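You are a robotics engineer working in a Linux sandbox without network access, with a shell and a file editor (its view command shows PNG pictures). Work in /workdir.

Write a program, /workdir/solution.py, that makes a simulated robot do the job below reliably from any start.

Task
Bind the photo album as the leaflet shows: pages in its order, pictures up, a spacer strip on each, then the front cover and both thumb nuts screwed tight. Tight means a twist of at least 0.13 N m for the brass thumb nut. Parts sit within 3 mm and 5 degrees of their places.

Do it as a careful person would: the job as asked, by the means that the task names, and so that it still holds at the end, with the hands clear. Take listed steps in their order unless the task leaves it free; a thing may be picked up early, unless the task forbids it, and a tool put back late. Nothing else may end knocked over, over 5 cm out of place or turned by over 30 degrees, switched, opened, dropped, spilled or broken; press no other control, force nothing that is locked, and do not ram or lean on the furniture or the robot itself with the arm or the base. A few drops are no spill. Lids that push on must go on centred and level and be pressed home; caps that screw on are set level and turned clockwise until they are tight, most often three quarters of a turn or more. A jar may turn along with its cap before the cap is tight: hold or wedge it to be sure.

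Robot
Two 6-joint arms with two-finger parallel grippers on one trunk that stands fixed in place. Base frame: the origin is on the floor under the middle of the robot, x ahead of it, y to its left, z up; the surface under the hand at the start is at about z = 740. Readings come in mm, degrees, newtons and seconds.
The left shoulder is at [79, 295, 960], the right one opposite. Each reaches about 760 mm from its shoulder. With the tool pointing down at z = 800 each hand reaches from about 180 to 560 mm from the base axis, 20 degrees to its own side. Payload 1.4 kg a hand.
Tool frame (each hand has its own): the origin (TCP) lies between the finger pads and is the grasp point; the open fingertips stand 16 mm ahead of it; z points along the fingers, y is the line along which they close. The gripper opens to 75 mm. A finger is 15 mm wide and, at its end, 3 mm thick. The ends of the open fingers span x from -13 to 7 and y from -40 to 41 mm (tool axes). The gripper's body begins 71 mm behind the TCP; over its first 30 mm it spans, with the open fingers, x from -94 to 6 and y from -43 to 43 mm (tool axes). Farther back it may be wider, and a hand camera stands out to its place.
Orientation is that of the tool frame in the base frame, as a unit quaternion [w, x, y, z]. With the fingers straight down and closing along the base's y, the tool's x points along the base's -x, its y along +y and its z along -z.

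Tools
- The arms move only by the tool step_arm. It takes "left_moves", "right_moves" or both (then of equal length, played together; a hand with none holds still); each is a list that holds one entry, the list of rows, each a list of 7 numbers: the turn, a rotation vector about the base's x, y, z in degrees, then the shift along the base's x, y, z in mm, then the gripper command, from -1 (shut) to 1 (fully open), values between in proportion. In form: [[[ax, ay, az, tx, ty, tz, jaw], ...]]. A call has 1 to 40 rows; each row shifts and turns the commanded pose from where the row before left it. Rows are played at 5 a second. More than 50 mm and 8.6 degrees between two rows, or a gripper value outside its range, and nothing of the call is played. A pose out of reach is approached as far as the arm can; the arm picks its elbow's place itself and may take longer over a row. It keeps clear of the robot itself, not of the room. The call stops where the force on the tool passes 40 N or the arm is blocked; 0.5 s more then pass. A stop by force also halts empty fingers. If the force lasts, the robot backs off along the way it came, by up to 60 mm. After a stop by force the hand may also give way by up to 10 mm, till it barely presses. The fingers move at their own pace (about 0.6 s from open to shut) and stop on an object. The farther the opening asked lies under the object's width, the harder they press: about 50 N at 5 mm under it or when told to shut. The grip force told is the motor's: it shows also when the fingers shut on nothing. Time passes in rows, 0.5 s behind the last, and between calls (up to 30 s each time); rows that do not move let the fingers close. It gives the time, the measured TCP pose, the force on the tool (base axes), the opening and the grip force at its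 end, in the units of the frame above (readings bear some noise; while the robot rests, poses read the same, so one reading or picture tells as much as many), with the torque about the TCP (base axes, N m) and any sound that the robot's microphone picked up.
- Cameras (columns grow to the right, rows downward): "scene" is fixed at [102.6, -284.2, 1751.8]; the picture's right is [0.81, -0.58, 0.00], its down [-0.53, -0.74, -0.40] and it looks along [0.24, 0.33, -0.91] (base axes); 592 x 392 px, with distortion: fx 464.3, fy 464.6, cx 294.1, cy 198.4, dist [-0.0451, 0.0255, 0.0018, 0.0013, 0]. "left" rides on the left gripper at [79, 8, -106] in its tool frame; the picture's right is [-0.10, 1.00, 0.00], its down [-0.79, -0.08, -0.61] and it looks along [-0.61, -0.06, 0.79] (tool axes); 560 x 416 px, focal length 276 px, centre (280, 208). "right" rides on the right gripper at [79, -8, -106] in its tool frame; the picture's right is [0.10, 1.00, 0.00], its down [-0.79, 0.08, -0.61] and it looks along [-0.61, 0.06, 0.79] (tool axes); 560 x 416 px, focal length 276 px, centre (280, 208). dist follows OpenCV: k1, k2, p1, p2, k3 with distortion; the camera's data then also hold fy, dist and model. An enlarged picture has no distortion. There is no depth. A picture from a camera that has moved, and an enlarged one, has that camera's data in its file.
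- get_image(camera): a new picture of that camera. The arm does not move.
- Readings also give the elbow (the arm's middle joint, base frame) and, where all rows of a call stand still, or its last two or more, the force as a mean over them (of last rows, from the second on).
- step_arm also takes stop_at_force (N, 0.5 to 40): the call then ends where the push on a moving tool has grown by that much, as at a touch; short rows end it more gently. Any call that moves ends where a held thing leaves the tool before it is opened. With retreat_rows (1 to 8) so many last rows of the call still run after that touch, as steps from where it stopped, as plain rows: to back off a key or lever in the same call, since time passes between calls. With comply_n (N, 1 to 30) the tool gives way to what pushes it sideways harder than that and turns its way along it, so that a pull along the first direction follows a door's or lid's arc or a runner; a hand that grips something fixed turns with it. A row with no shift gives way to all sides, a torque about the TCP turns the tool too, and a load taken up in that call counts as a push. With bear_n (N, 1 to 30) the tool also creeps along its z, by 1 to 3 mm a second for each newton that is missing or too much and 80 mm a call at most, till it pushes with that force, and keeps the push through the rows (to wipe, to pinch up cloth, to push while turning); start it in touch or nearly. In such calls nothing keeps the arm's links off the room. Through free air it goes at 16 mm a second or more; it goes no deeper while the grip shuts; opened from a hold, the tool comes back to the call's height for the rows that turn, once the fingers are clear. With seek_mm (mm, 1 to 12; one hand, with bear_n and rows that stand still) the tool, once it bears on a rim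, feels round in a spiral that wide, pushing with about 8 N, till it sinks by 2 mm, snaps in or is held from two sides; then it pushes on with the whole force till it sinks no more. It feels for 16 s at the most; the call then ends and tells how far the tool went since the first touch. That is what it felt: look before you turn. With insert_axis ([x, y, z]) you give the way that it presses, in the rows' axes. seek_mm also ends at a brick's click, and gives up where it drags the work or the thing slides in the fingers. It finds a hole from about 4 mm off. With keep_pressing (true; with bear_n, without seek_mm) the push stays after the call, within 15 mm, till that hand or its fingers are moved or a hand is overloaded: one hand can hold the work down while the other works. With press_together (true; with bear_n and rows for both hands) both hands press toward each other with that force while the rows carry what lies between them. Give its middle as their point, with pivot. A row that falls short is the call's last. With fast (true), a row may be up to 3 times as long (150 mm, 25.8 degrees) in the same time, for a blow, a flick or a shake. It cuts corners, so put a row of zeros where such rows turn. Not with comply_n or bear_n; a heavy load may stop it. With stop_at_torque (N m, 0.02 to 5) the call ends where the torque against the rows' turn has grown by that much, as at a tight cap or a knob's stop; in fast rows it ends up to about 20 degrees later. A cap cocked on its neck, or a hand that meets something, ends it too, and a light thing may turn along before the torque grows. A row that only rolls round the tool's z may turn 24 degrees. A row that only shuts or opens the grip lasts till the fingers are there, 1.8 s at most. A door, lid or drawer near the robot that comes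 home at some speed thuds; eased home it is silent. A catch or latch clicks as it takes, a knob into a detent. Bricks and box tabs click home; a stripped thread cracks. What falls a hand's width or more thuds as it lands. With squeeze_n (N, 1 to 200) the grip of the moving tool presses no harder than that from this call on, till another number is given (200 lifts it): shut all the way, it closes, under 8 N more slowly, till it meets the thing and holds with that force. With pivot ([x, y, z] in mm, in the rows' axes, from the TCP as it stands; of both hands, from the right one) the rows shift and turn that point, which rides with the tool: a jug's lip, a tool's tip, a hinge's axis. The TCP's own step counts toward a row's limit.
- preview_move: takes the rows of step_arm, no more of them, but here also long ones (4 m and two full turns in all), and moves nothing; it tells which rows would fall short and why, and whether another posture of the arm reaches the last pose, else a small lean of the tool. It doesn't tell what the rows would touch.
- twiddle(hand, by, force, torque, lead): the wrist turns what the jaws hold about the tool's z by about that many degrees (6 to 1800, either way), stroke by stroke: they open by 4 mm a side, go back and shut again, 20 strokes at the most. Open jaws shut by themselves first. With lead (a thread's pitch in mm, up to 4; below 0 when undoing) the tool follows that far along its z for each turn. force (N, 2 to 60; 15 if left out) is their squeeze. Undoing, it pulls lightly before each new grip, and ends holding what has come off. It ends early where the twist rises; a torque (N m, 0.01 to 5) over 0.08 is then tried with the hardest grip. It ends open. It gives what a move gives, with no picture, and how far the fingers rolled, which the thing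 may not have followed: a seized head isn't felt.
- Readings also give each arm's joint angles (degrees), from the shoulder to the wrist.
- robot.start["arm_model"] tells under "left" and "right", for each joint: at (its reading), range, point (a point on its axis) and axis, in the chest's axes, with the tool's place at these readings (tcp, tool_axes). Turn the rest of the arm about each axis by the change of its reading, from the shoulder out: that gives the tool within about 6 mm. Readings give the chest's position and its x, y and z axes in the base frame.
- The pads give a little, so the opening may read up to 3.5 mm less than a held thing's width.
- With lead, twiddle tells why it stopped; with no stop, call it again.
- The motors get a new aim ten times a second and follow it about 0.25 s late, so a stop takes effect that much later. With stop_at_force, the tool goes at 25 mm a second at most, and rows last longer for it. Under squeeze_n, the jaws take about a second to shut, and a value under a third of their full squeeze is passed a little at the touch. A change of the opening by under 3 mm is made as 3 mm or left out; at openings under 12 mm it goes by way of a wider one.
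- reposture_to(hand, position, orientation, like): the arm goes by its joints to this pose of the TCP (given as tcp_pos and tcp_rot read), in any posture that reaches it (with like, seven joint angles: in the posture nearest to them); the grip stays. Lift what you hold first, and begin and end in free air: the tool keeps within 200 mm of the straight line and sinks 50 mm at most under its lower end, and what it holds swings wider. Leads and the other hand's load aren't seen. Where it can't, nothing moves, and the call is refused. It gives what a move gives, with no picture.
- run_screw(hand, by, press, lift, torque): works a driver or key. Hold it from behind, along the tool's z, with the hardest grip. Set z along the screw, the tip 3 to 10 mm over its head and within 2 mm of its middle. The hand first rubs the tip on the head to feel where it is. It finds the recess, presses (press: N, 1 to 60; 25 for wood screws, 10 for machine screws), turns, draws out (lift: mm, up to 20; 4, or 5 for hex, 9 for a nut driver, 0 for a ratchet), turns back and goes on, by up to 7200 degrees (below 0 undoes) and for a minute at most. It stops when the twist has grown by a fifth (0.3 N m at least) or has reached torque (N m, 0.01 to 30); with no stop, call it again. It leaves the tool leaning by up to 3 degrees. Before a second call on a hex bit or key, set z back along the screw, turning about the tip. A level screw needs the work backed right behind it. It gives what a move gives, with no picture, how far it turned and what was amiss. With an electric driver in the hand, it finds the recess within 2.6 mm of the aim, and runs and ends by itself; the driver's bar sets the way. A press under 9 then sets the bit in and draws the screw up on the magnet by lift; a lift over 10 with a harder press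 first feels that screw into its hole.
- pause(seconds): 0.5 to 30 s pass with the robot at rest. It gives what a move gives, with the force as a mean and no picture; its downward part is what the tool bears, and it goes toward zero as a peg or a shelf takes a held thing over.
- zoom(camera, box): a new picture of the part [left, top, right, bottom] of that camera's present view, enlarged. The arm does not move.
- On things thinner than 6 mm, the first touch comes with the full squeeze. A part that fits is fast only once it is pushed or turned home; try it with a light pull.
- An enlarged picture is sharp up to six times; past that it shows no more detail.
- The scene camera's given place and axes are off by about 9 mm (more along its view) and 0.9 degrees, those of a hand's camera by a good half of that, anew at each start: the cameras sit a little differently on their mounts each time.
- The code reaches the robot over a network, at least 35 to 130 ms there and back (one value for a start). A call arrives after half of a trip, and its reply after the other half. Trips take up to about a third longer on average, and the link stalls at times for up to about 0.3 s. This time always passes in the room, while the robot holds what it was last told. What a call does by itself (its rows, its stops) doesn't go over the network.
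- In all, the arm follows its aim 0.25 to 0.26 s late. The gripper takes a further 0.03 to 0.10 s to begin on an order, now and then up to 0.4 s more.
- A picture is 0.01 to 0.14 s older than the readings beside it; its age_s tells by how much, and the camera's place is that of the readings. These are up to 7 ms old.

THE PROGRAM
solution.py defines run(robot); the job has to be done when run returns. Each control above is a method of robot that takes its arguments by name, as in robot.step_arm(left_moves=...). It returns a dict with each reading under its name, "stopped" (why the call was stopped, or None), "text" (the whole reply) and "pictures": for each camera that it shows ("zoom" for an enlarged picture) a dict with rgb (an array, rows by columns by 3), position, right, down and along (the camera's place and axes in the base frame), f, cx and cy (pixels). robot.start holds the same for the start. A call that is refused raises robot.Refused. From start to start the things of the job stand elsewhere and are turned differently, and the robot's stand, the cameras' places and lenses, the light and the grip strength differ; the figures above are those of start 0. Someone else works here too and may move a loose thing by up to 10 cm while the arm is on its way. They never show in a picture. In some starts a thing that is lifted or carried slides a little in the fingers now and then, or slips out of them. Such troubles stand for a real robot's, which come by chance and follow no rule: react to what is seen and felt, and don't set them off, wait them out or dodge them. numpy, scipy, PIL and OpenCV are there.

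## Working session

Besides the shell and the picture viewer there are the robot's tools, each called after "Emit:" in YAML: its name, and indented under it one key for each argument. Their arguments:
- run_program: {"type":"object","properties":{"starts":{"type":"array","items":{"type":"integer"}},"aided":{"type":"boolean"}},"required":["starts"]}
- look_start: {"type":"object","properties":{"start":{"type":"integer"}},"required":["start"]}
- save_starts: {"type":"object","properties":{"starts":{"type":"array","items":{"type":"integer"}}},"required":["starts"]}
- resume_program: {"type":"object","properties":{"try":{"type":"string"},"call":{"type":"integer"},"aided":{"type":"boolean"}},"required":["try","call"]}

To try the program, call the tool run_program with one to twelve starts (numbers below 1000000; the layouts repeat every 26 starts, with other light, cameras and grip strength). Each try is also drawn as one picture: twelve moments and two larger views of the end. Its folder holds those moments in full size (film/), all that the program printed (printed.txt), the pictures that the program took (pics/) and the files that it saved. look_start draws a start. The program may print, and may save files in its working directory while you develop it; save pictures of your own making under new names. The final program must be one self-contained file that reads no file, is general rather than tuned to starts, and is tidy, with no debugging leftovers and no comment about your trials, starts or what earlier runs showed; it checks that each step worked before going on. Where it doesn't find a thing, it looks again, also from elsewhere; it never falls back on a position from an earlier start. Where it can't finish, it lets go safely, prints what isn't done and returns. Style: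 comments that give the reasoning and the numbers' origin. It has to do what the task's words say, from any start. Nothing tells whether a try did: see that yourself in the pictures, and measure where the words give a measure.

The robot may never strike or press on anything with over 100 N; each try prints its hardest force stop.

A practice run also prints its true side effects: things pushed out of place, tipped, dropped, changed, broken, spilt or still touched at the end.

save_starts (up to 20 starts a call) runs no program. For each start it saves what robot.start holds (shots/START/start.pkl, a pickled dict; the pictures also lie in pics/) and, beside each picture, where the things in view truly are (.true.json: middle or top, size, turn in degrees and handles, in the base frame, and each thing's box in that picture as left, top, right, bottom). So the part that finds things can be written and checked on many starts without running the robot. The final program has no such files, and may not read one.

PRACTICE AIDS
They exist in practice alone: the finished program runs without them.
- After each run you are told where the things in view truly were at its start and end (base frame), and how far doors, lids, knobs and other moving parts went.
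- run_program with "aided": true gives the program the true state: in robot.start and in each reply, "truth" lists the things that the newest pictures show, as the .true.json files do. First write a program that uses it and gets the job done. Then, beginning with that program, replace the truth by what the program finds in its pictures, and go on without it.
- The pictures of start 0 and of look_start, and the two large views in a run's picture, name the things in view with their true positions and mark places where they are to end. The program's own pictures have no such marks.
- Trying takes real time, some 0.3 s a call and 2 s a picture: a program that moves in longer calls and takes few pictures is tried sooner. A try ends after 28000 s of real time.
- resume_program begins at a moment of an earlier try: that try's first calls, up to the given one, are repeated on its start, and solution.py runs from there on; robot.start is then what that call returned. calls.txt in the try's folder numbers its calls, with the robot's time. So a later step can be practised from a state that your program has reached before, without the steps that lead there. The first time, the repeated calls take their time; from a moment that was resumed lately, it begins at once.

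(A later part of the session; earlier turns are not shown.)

View /workdir/v/m0.png

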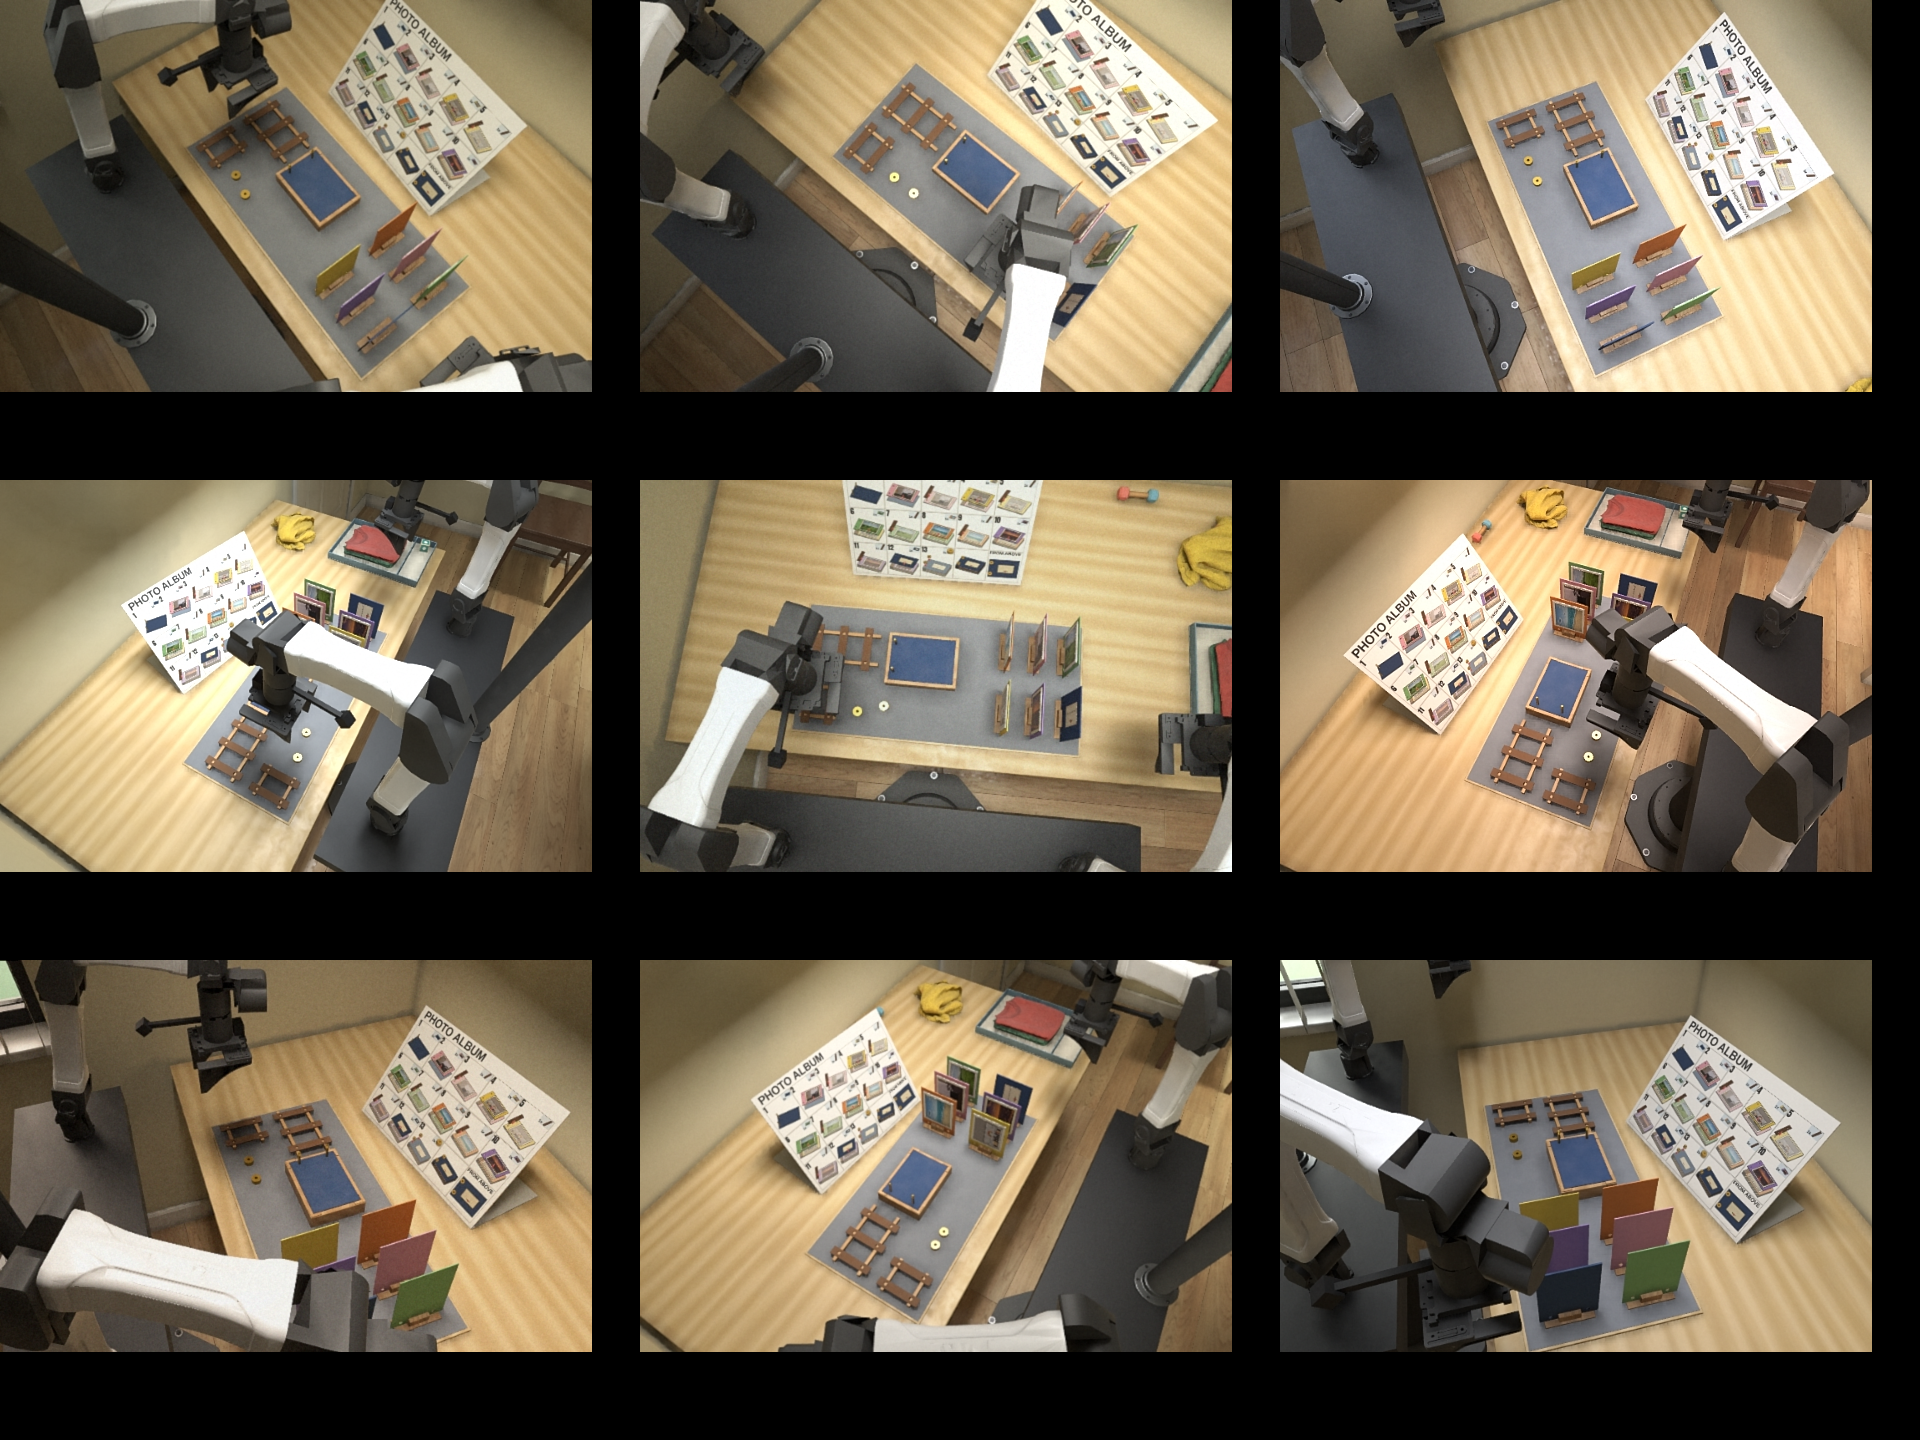

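View /workdir/v/m1.png

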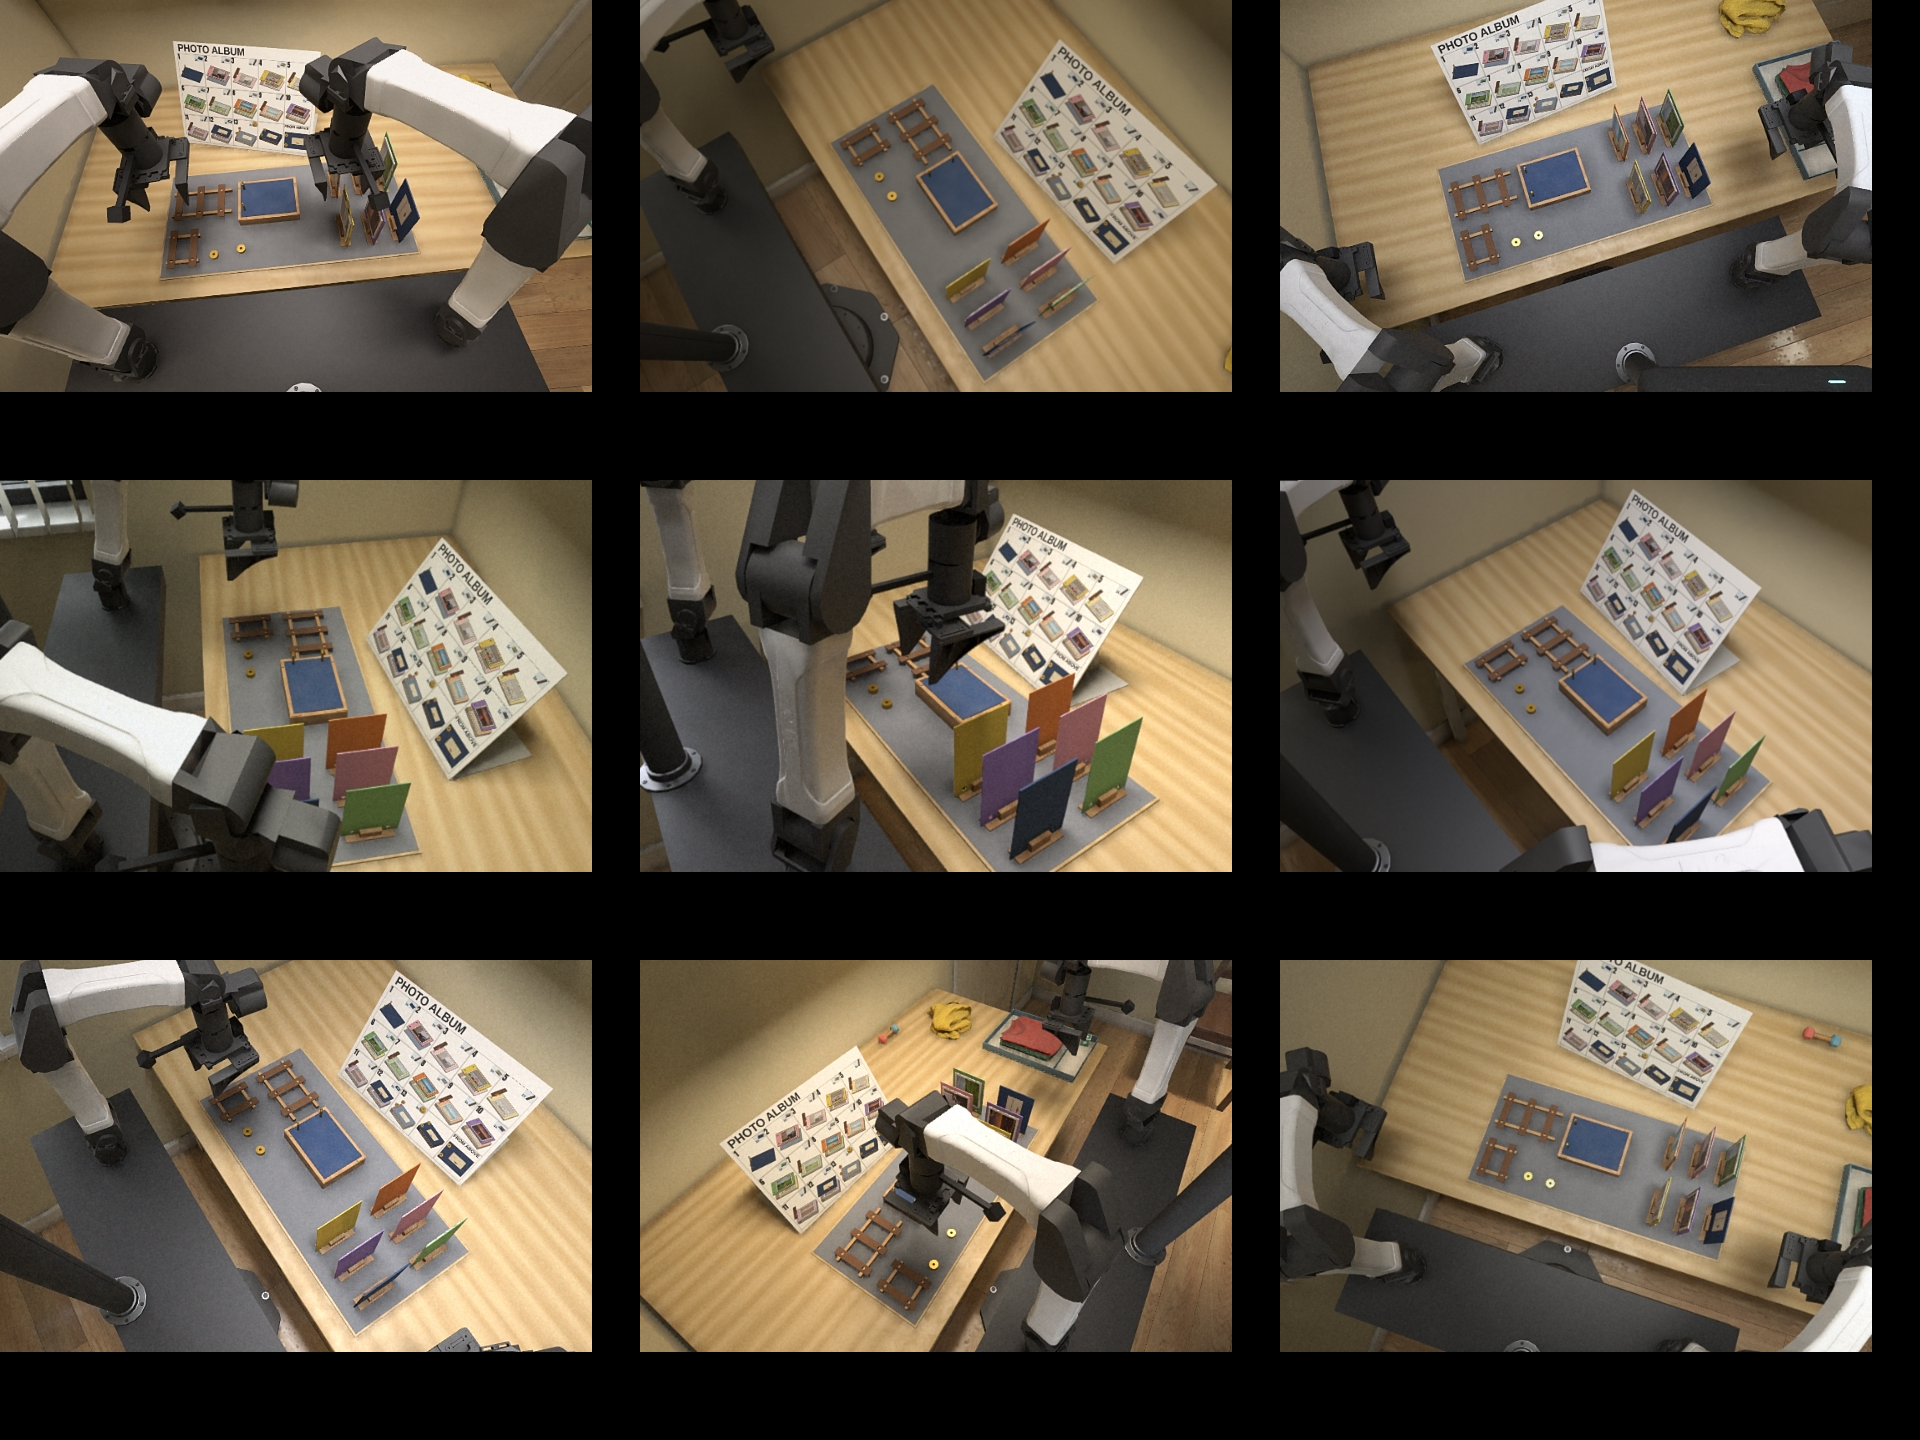

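View /workdir/v/m2.png

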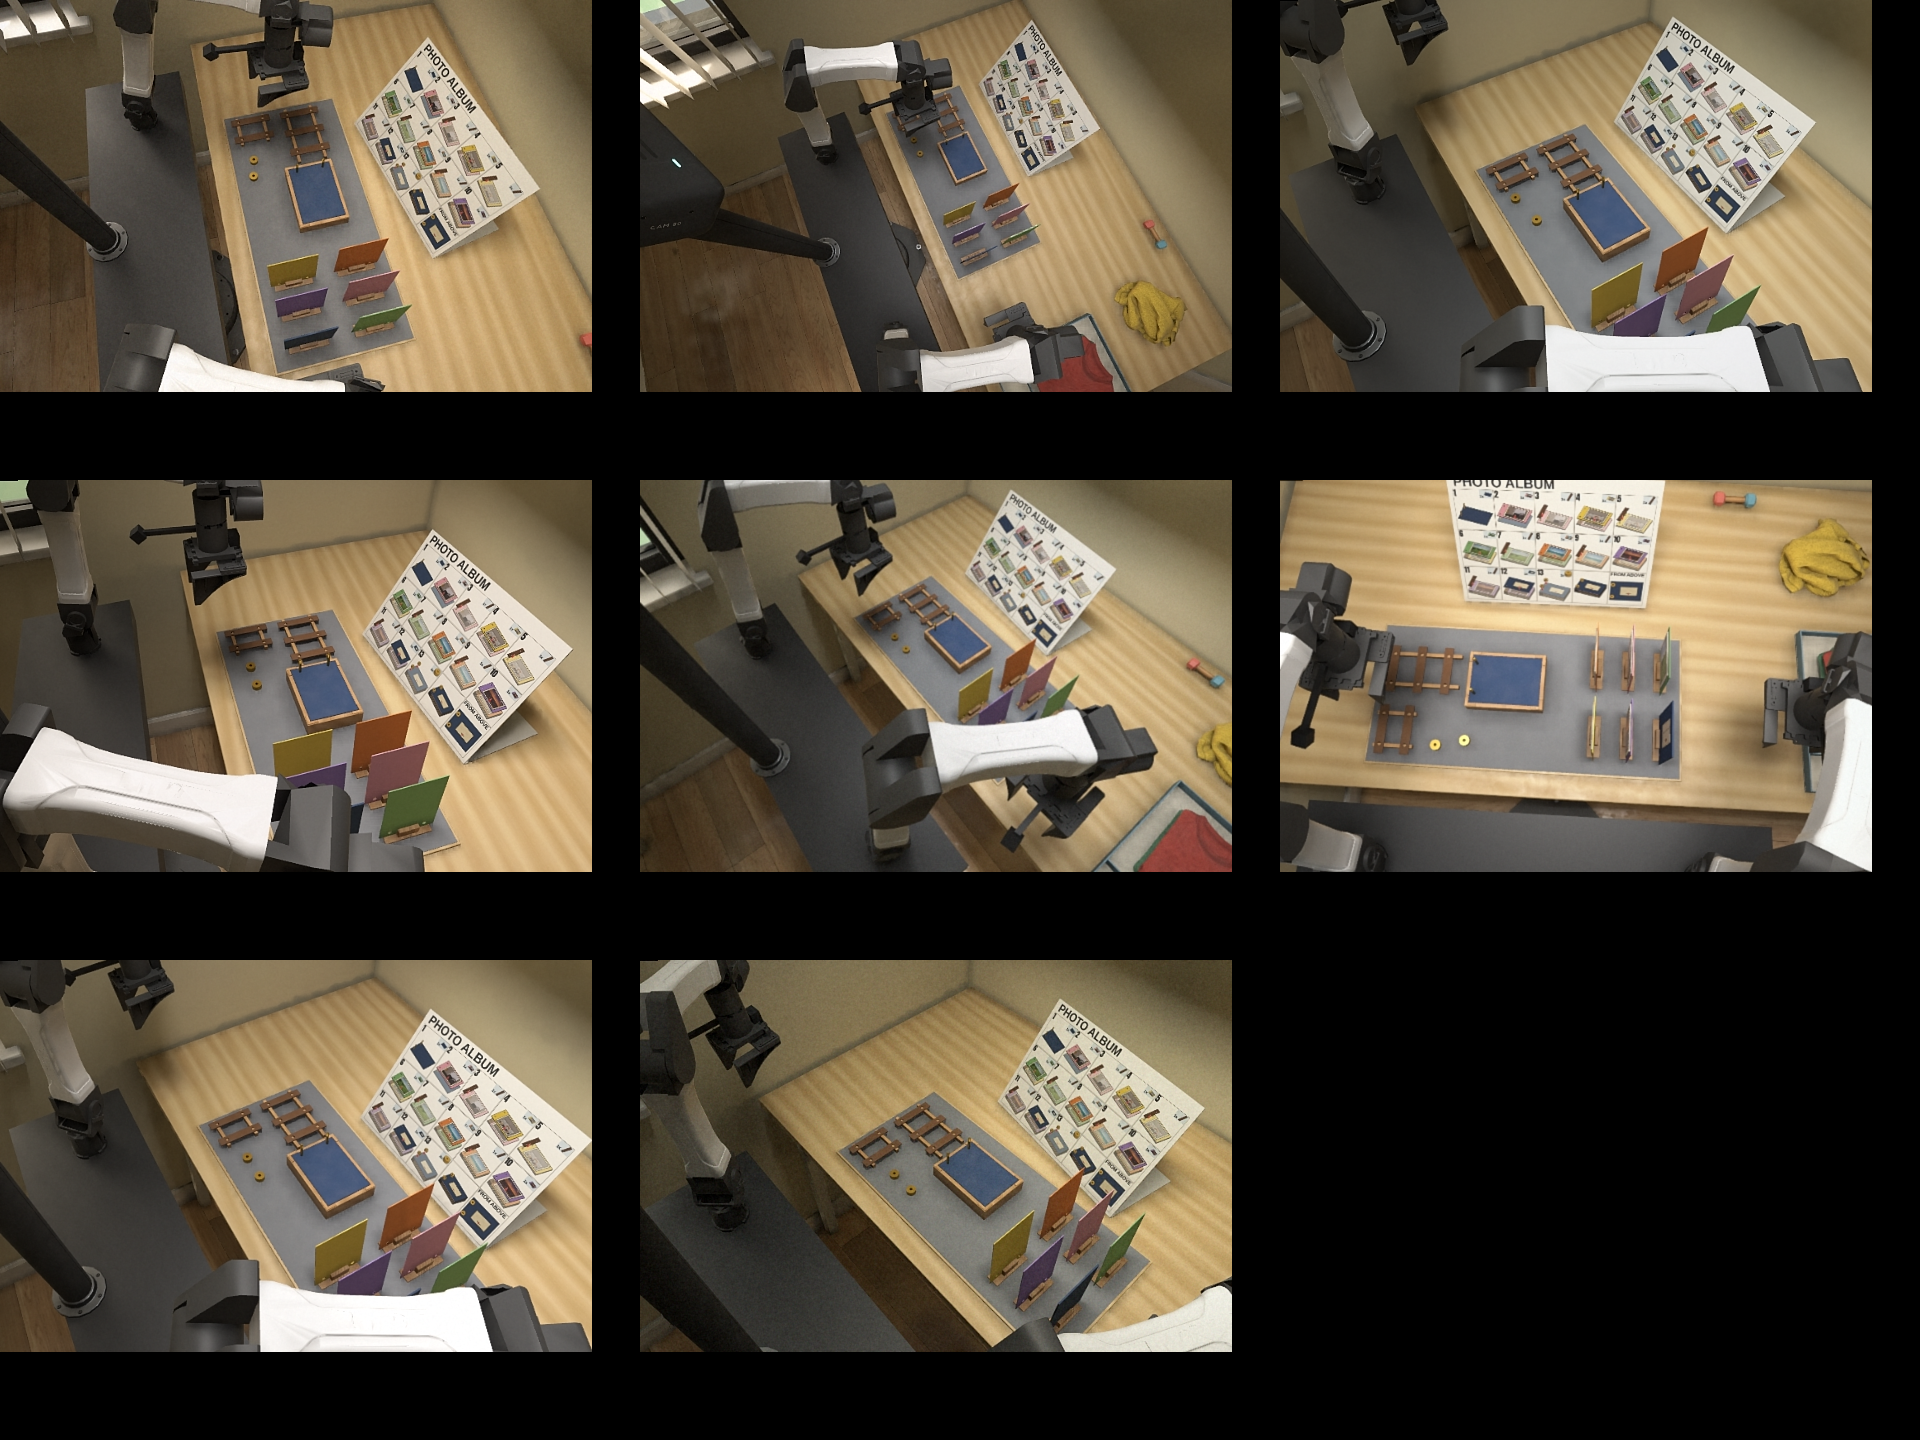

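```bash
cd /workdir; cat > solution.py <<'E'
import numpy as np, pickle, os, sys
def run(robot):
    print(os.getcwd())
    for b in ([325,0,530,220],[270,135,370,230],[185,85,320,205],[305,195,475,360],[280,145,310,180]):
        r=robot.zoom(camera='scene',box=b)
        p=r['pictures']['zoom']; print({k:(v if k!='rgb' else v.shape) for k,v in p.items()})
    print(r['text']); print(r.keys())
    for b in ([170,45,260,95],[265,5,365,135],[160,135,250,230],[0,190,90,330]):
        r=robot.zoom(camera='left',box=b)
        p=r['pictures']['zoom']; print({k:(v if k!='rgb' else v.shape) for k,v in p.items()})
    r=robot.step_arm(left_moves=[[[0,0,0,10,0,0,1]]*3])
    print(r['text']); print(r.keys(), r['pictures'].keys())
    print(r.get('truth'))
    r=robot.preview_move(right_moves=[[[8,0,0,10,20,-10,1]]*11])
    print(r['text']); print(r)
E
```

```text
(no output)
```

Emit:
run_program:
  starts: [0]
  aided: true

```text
start 0: the program ran to its end; ended at 3 s after 11 calls; force stops 0; side effects: none; picture: runs/003_start0/film.png
truly, at the start (base frame, mm): pink album page middle [480.0, -216.0, 826.0], turned 90.0 degrees; brown spacer strip middle [455.0, 300.0, 760.0], turned -90.0 degrees; yellow album page middle [330.0, -146.0, 826.0], turned 90.0 degrees; brown spacer strip middle [455.0, 240.0, 760.0], turned -90.0 degrees; green album page middle [480.0, -286.0, 826.0], turned 90.0 degrees; brown spacer strip middle [455.0, 180.0, 760.0], turned -90.0 degrees; orange album page middle [480.0, -146.0, 826.0], turned 90.0 degrees; brown spacer strip middle [320.0, 305.0, 760.0], turned -90.0 degrees; purple album page middle [330.0, -216.0, 826.0], turned 90.0 degrees; brown spacer strip middle [320.0, 250.0, 760.0], turned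 -90.0 degrees; album front cover middle [330.0, -290.0, 826.0], turned -51.0 degrees; brass thumb nut middle [304.0, 193.0, 752.0], turned 75.0 degrees; brass thumb nut middle [293.0, 138.0, 752.0], turned -109.0 degrees; album back cover middle [435.0, 45.0, 802.0], turned -90.0 degrees; bookbinding project board middle [405.0, 0.0, 762.0], turned -90.0 degrees; keepsake box middle [415.0, -735.0, 755.0], turned -90.0 degrees
truly, at the end (base frame, mm): pink album page middle [480.0, -216.0, 826.0], turned 90.0 degrees; brown spacer strip middle [455.0, 300.0, 760.0], turned -90.0 degrees; yellow album page middle [330.0, -146.0, 826.0], turned 90.0 degrees; brown spacer strip middle [455.0, 240.0, 760.0], turned -90.0 degrees; green album page middle [480.0, -286.0, 826.0], turned 90.0 degrees; brown spacer strip middle [455.0, 180.0, 760.0], turned -90.0 degrees; orange album page middle [480.0, -146.0, 826.0], turned 90.0 degrees; brown spacer strip middle [320.0, 305.0, 760.0], turned -90.0 degrees; purple album page middle [330.0, -216.0, 826.0], turned 90.0 degrees; brown spacer strip middle [320.0, 250.0, 760.0], turned -90.0 degrees; album front cover middle [330.0, -290.0, 826.0], turned -51.0 degrees; brass thumb nut middle [304.0, 193.0, 752.0], turned 75.0 degrees; brass thumb nut middle [293.0, 138.0, 752.0], turned -109.0 degrees; album back cover middle [435.0, 45.0, 802.0], turned -90.0 degrees; bookbinding project board middle [405.0, 0.0, 762.0], turned -90.0 degrees; keepsake box middle [415.0, -735.0, 755.0], turned -90.0 degrees
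e last pose from here; it does with the tool turned by [-15.0, 0.0, 0.0] degrees about the base axes)', 'truth': [{'name': 'pink album page', 'centre': [480.0, -216.0, 826.0], 'size': [150.0, 106.0, 5.0], 'yaw': 90.0, 'tilt': 93, 'foot_top_z': [751.0, 901.0]}, {'name': 'brown spacer strip', 'centre': [455.0, 300.0, 760.0], 'size': [20.0, 106.0, 3.0], 'yaw': -90.0, 'tilt': 0, 'foot_top_z': [759.0, 762.0]}, {'name': 'yellow album page', 'centre': [330.0, -146.0, 826.0], 'size': [150.0, 106.0, 5.0], 'yaw': 90.0, 'tilt': 92, 'foot_top_z': [751.0, 901.0]}, {'name': 'brown spacer strip', 'centre': [455.0, 240.0, 760.0], 'size': [20.0, 106.0, 3.0], 'yaw': -90.0, 'tilt': 0, 'foot_top_z': [759.0, 762.0]}, {'name': 'green album page', 'centre': [480.0, -286.0, 826.0], 'size': [150.0, 106.0, 5.0], 'yaw': 90.0, 'tilt': 93, 'foot_top_z': [751.0, 901.0]}, {'name': 'brown spacer strip', 'centre': [455.0, 180.0, 760.0], 'size': [20.0, 106.0, 3.0], 'yaw': -90.0, 'tilt': 0, 'foot_top_z': [759.0, 762.0]}, {'name': 'orange album page', 'centre': [480.0, -146.0, 826.0], 'size': [150.0, 106.0, 5.0], 'yaw': 90.0, 'tilt': 93, 'foot_top_z': [751.0, 901.0]}, {'name': 'brown spacer strip', 'centre': [320.0, 305.0, 760.0], 'size': [20.0, 106.0, 3.0], 'yaw': -90.0, 'tilt': 0, 'foot_top_z': [759.0, 762.0]}, {'name': 'purple album page', 'centre': [330.0, -216.0, 826.0], 'size': [150.0, 106.0, 5.0], 'yaw': 90.0, 'tilt': 92, 'foot_top_z': [751.0, 901.0]}, {'name': 'brown spacer strip', 'centre': [320.0, 250.0, 760.0], 'size': [20.0, 106.0, 3.0], 'yaw': -90.0, 'tilt': 0, 'foot_top_z': [759.0, 762.0]}, {'name': 'album front cover', 'centre': [330.0, -290.0, 826.0], 'size': [150.0, 106.0, 3.0], 'yaw': -51.0, 'tilt': 90, 'foot_top_z': [751.0, 901.0]}, {'name': 'brass thumb nut', 'centre': [304.0, 193.0, 752.0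], 'size': [21.0, 22.0, 11.0], 'yaw': 75.0, 'tilt': 0, 'foot_top_z': [747.0, 758.0]}, {'name': 'brass thumb nut', 'centre': [293.0, 138.0, 752.0], 'size': [21.0, 22.0, 11.0], 'yaw': -109.0, 'tilt': 0, 'foot_top_z': [747.0, 758.0]}, {'name': 'album back cover', 'centre': [435.0, 45.0, 802.0], 'size': [150.0, 106.0, 40.0], 'yaw': -90.0, 'tilt': 0, 'foot_top_z': [782.0, 822.0]}, {'name': 'bookbinding project board', 'centre': [405.0, 0.0, 762.0], 'size': [680.0, 320.0, 45.0], 'yaw': -90.0, 'tilt': 0, 'foot_top_z': [740.0, 785.0]}, {'name': 'keepsake box', 'centre': [415.0, -735.0, 755.0], 'size': [266.0, 356.0, 30.0], 'yaw': -90.0, 'tilt': 0, 'foot_top_z': [740.0, 770.0]}], 'pictures': {}}
```

```bash
cd /workdir; ls runs/003_start0 runs/003_start0/*/; cut -c1-700 runs/003_start0/printed.txt; cat runs/003_start0/calls.txt
```

```text
runs/003_start0:
calls.txt
film
film.png
pics
printed.txt
solution.py

runs/003_start0/film/:
00_0s.png
01_0s.png
02_0s.png
03_0s.png
04_0s.png
05_0s.png
06_3s.png
07_3s.png
08_3s.png
09_3s.png
10_3s.png
11_3s.png

runs/003_start0/pics/:
000_left.json
000_left.png
000_right.json
000_right.png
000_scene.json
000_scene.png
001_zoom.json
001_zoom.png
002_zoom.json
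002_zoom.png
003_zoom.json
003_zoom.png
004_zoom.json
004_zoom.png
005_zoom.json
005_zoom.png
006_zoom.json
006_zoom.png
007_zoom.json
007_zoom.png
008_zoom.json
008_zoom.png
009_zoom.json
009_zoom.png
/workdir/runs/003_start0
{'position': array([ 102.6, -284.2, 1751.8]), 'right': array([ 0.8115, -0.5844,  0.    ]), 'down': array([-0.5343, -0.742 , -0.4049]), 'along': array([ 0.2366,  0.3286, -0.9144]), 'f': 816.2, 'cx': 58.4, 'cy': 354.5, 'age_s': 0.063, 'rgb': (393, 592, 3)}
{'position': array([ 102.6, -284.2, 1751.8]), 'right': array([ 0.8115, -0.5844,  0.    ]), 'down': array([-0.5343, -0.742 , -0.4049]), 'along': array([ 0.2366,  0.3286, -0.9144]), 'f': 1915.6, 'cx': 188.8, 'cy': 262.0, 'age_s': 0.06, 'rgb': (393, 592, 3)}
{'position': array([ 102.6, -284.2, 1751.8]), 'right': array([ 0.8115, -0.5844,  0.    ]), 'down': array([-0.5343, -0.742 , -0.4049]), 'along': array([ 0.2366,  0.3286, -0.9144]), 'f': 1508.8, 'cx': 432.2, 'cy': 370.9, 'age_s': 0.057, 'rgb': (393, 592, 3)}
{'position': array([ 102.6, -284.2, 1751.8]), 'right': array([ 0.8115, -0.5844,  0.    ]), 'down': array([-0.5343, -0.742 , -0.4049]), 'along': array([ 0.2366,  0.3286, -0.9144]), 'f': 1097.0, 'cx': 67.8, 'cy': 8.2, 'age_s': 0.11, 'rgb': (393, 592, 3)}
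{'position': array([ 102.6, -284.2, 1751.8]), 'right': array([ 0.8115, -0.5844,  0.    ]), 'down': array([-0.5343, -0.742 , -0.4049]), 'along': array([ 0.2366,  0.3286, -0.9144]), 'f': 5201.4, 'cx': 286.0, 'cy': 598.1, 'age_s': 0.107, 'rgb': (393, 592, 3)}
11.20 times; it has an f, cx and cy of its own
dict_keys(['stopped', 'text', '11.20 times; it has an f, cx and cy of its own', 'truth', 'pictures'])
{'position': array([ 244.4,  233.8, 1102. ]), 'right': array([0.0949, 0.9954, 0.0037]), 'down': array([ 0.7819, -0.0768,  0.6186]), 'along': array([ 0.6162, -0.0558, -0.7856]), 'f': 1719.2, 'cx': 684.4, 'cy': 1066.7, 'age_s': 0.04, 'rgb': (416, 560, 3)}
{'position': array([ 244.4,  233.8, 1102. ]), 'right': array([0.0949, 0.9954, 0.0037]), 'down': array([ 0.7819, -0.0768,  0.6186]), 'along': array([ 0.6162, -0.0558, -0.7856]), 'f': 884.1, 'cx': 168.0, 'cy': 649.6, 'age_s': 0.027, 'rgb': (416, 560, 3)}
{'position': array([ 244.4,  233.8, 1102. ]), 'right': array([0.0949, 0.9954, 0.0037]), 'down': array([ 0.7819, -0.0768,  0.6186]), 'along': array([ 0.6162, -0.0558, -0.7856]), 'f': 1209.9, 'cx': 608.4, 'cy': 319.7, 'age_s': 0.024, 'rgb': (416, 560, 3)}
{'position': array([ 244.4,  233.8, 1102. ]), 'right': array([0.0949, 0.9954, 0.0037]), 'down': array([ 0.7819, -0.0768,  0.6186]), 'along': array([ 0.6162, -0.0558, -0.7856]), 'f': 821.0, 'cx': 832.0, 'cy': 53.5, 'age_s': 0.021, 'rgb': (416, 560, 3)}
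time: 2.3
left_tcp_pos: [353.8, 226.2, 996.3]
left_tcp_rot: [0.007, -0.001, 1.0, 0.001]
left_force: [-3.4, 1.1, -1.2]
left_torque: [0.0, -0.05, 0.04]
left_opening: 74.9
left_gripper_force: 0.0
left_joint angles: [12.5, 15.7, 0.0, 82.8, 80.7, 90.3, 12.6]
left_elbow: [149.0, 279.9, 1213.9]
right_tcp_pos: [280.9, -435.2, 993.2]
right_tcp_rot: [-0.001, 0.003, 1.0, -0.005]
right_force: [-0.7, 0.0, 0.6]
right_torque: [0.02, 0.02, -0.01]
right_opening: 74.9
right_gripper_force: 0.2
right_joint angles: [-26.7, 5.3, 0.0, 96.1, 78.4, 90.6, -26.4]
right_elbow: [100.0, -320.0, 1223.0]
left joints allow a turn about the tool's z of: [130.0, -110.0]
chest position: [-0.2, -0.1, 959.9]
chest axes: [[1.0, 0.0, 0.0], [0.0, 1.0, 0.0], [0.0, 0.0, 1.0]]
dict_keys(['stopped', 'text', 'time', 'left_tcp_pos', 'left_tcp_rot', 'left_force', 'left_torque', 'left_opening', 'left_gripper_force', 'left_joint angles', 'left_elbow', 'right_tcp_pos', 'right_tcp_rot', 'right_force', 'right_torque', 'right_opening', 'right_gripper_force', 'right_joint angles', 'right_elbow', "left joints allow a turn about the tool's z of", 'chest position', 'chest axes', 'truth', 'pictures']) dict_keys([])
[{'name': 'pink album page', 'centre': [480.0, -216.0, 826.0], 'size': [150.0, 106.0, 5.0], 'yaw': 90.0, 'tilt': 93, 'foot_top_z': [751.0, 901.0]}, {'name': 'brown spacer strip', 'centre': [455.0, 300.0, 760.0], 'size': [20.0, 106.0, 3.0], 'yaw': -90.0, 'tilt': 0, 'foot_top_z': [759.0, 762.0]}, {'name': 'yellow album page', 'centre': [330.0, -146.0, 826.0], 'size': [150.0, 106.0, 5.0], 'yaw': 90.0, 'tilt': 92, 'foot_top_z': [751.0, 901.0]}, {'name': 'brown spacer strip', 'centre': [455.0, 240.0, 760.0], 'size': [20.0, 106.0, 3.0], 'yaw': -90.0, 'tilt': 0, 'foot_top_z': [759.0, 762.0]}, {'name': 'green album page', 'centre':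 [480.0, -286.0, 826.0], 'size': [150.0, 106.0, 5.0], 'yaw': 90.0, 't
right hand would fall short: row 10, 11 (row 10: joint 4 at its end (1 is at the shoulder); short by 11.0 mm and 4.0 degrees; no clear posture reaches the last pose from here; it does with the tool turned by [-15.0, 0.0, 0.0] degrees about the base axes)
{'stopped': None, 'text': 'right hand would fall short: row 10, 11 (row 10: joint 4 at its end (1 is at the shoulder); short by 11.0 mm and 4.0 degrees; no clear posture reaches the last pose from here; it does with the tool turned by [-15.0, 0.0, 0.0] degrees about the base axes)', 'right hand would fall short': 'row 10, 11 (row 10: joint 4 at its end (1 is at the shoulder); short by 11.0 mm and 4.0 degrees; no clear posture reaches the last pose from here; it does with the tool turned by [-15.0, 0.0, 0.0] degrees about the base axes)', 'truth': [{'name': 'pink album page', 'centre': [480.0, -216.0, 826.0], 'size': [150.0, 106.0, 5.0], 'yaw': 90.0, 'tilt': 93, 'foot_top_z': [751.0, 901.0]},
1 0.1 s zoom
2 0.2 s zoom
3 0.3 s zoom
4 0.5 s zoom
5 0.6 s zoom
6 0.7 s zoom
7 0.8 s zoom
8 1.0 s zoom
9 1.1 s zoom
10 2.3 s step_arm
11 2.5 s preview_move
```

```bash
cd /workdir; cat > mont.py <<'E'
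import sys
from PIL import Image, ImageDraw
# usage: mont.py out cols scale files...
out,cols,sc=sys.argv[1],int(sys.argv[2]),float(sys.argv[3])
ims=[Image.open(f).convert('RGB') for f in sys.argv[4:]]
ims=[i.resize((int(i.width*sc),int(i.height*sc)),Image.LANCZOS) for i in ims]
w=max(i.width for i in ims);h=max(i.height for i in ims)
rows=(len(ims)+cols-1)//cols
M=Image.new('RGB',(w*cols,h*rows))
for k,(i,f) in enumerate(zip(ims,sys.argv[4:])):
    ImageDraw.Draw(i).text((2,2),f.split('/')[-1],fill=(0,255,0))
    M.paste(i,(k%cols*w,k//cols*h))
M.save(out)
E
python3 mont.py v/a.png 3 1 runs/003_start0/pics/00?_zoom.png
```

```text
(no output)
```

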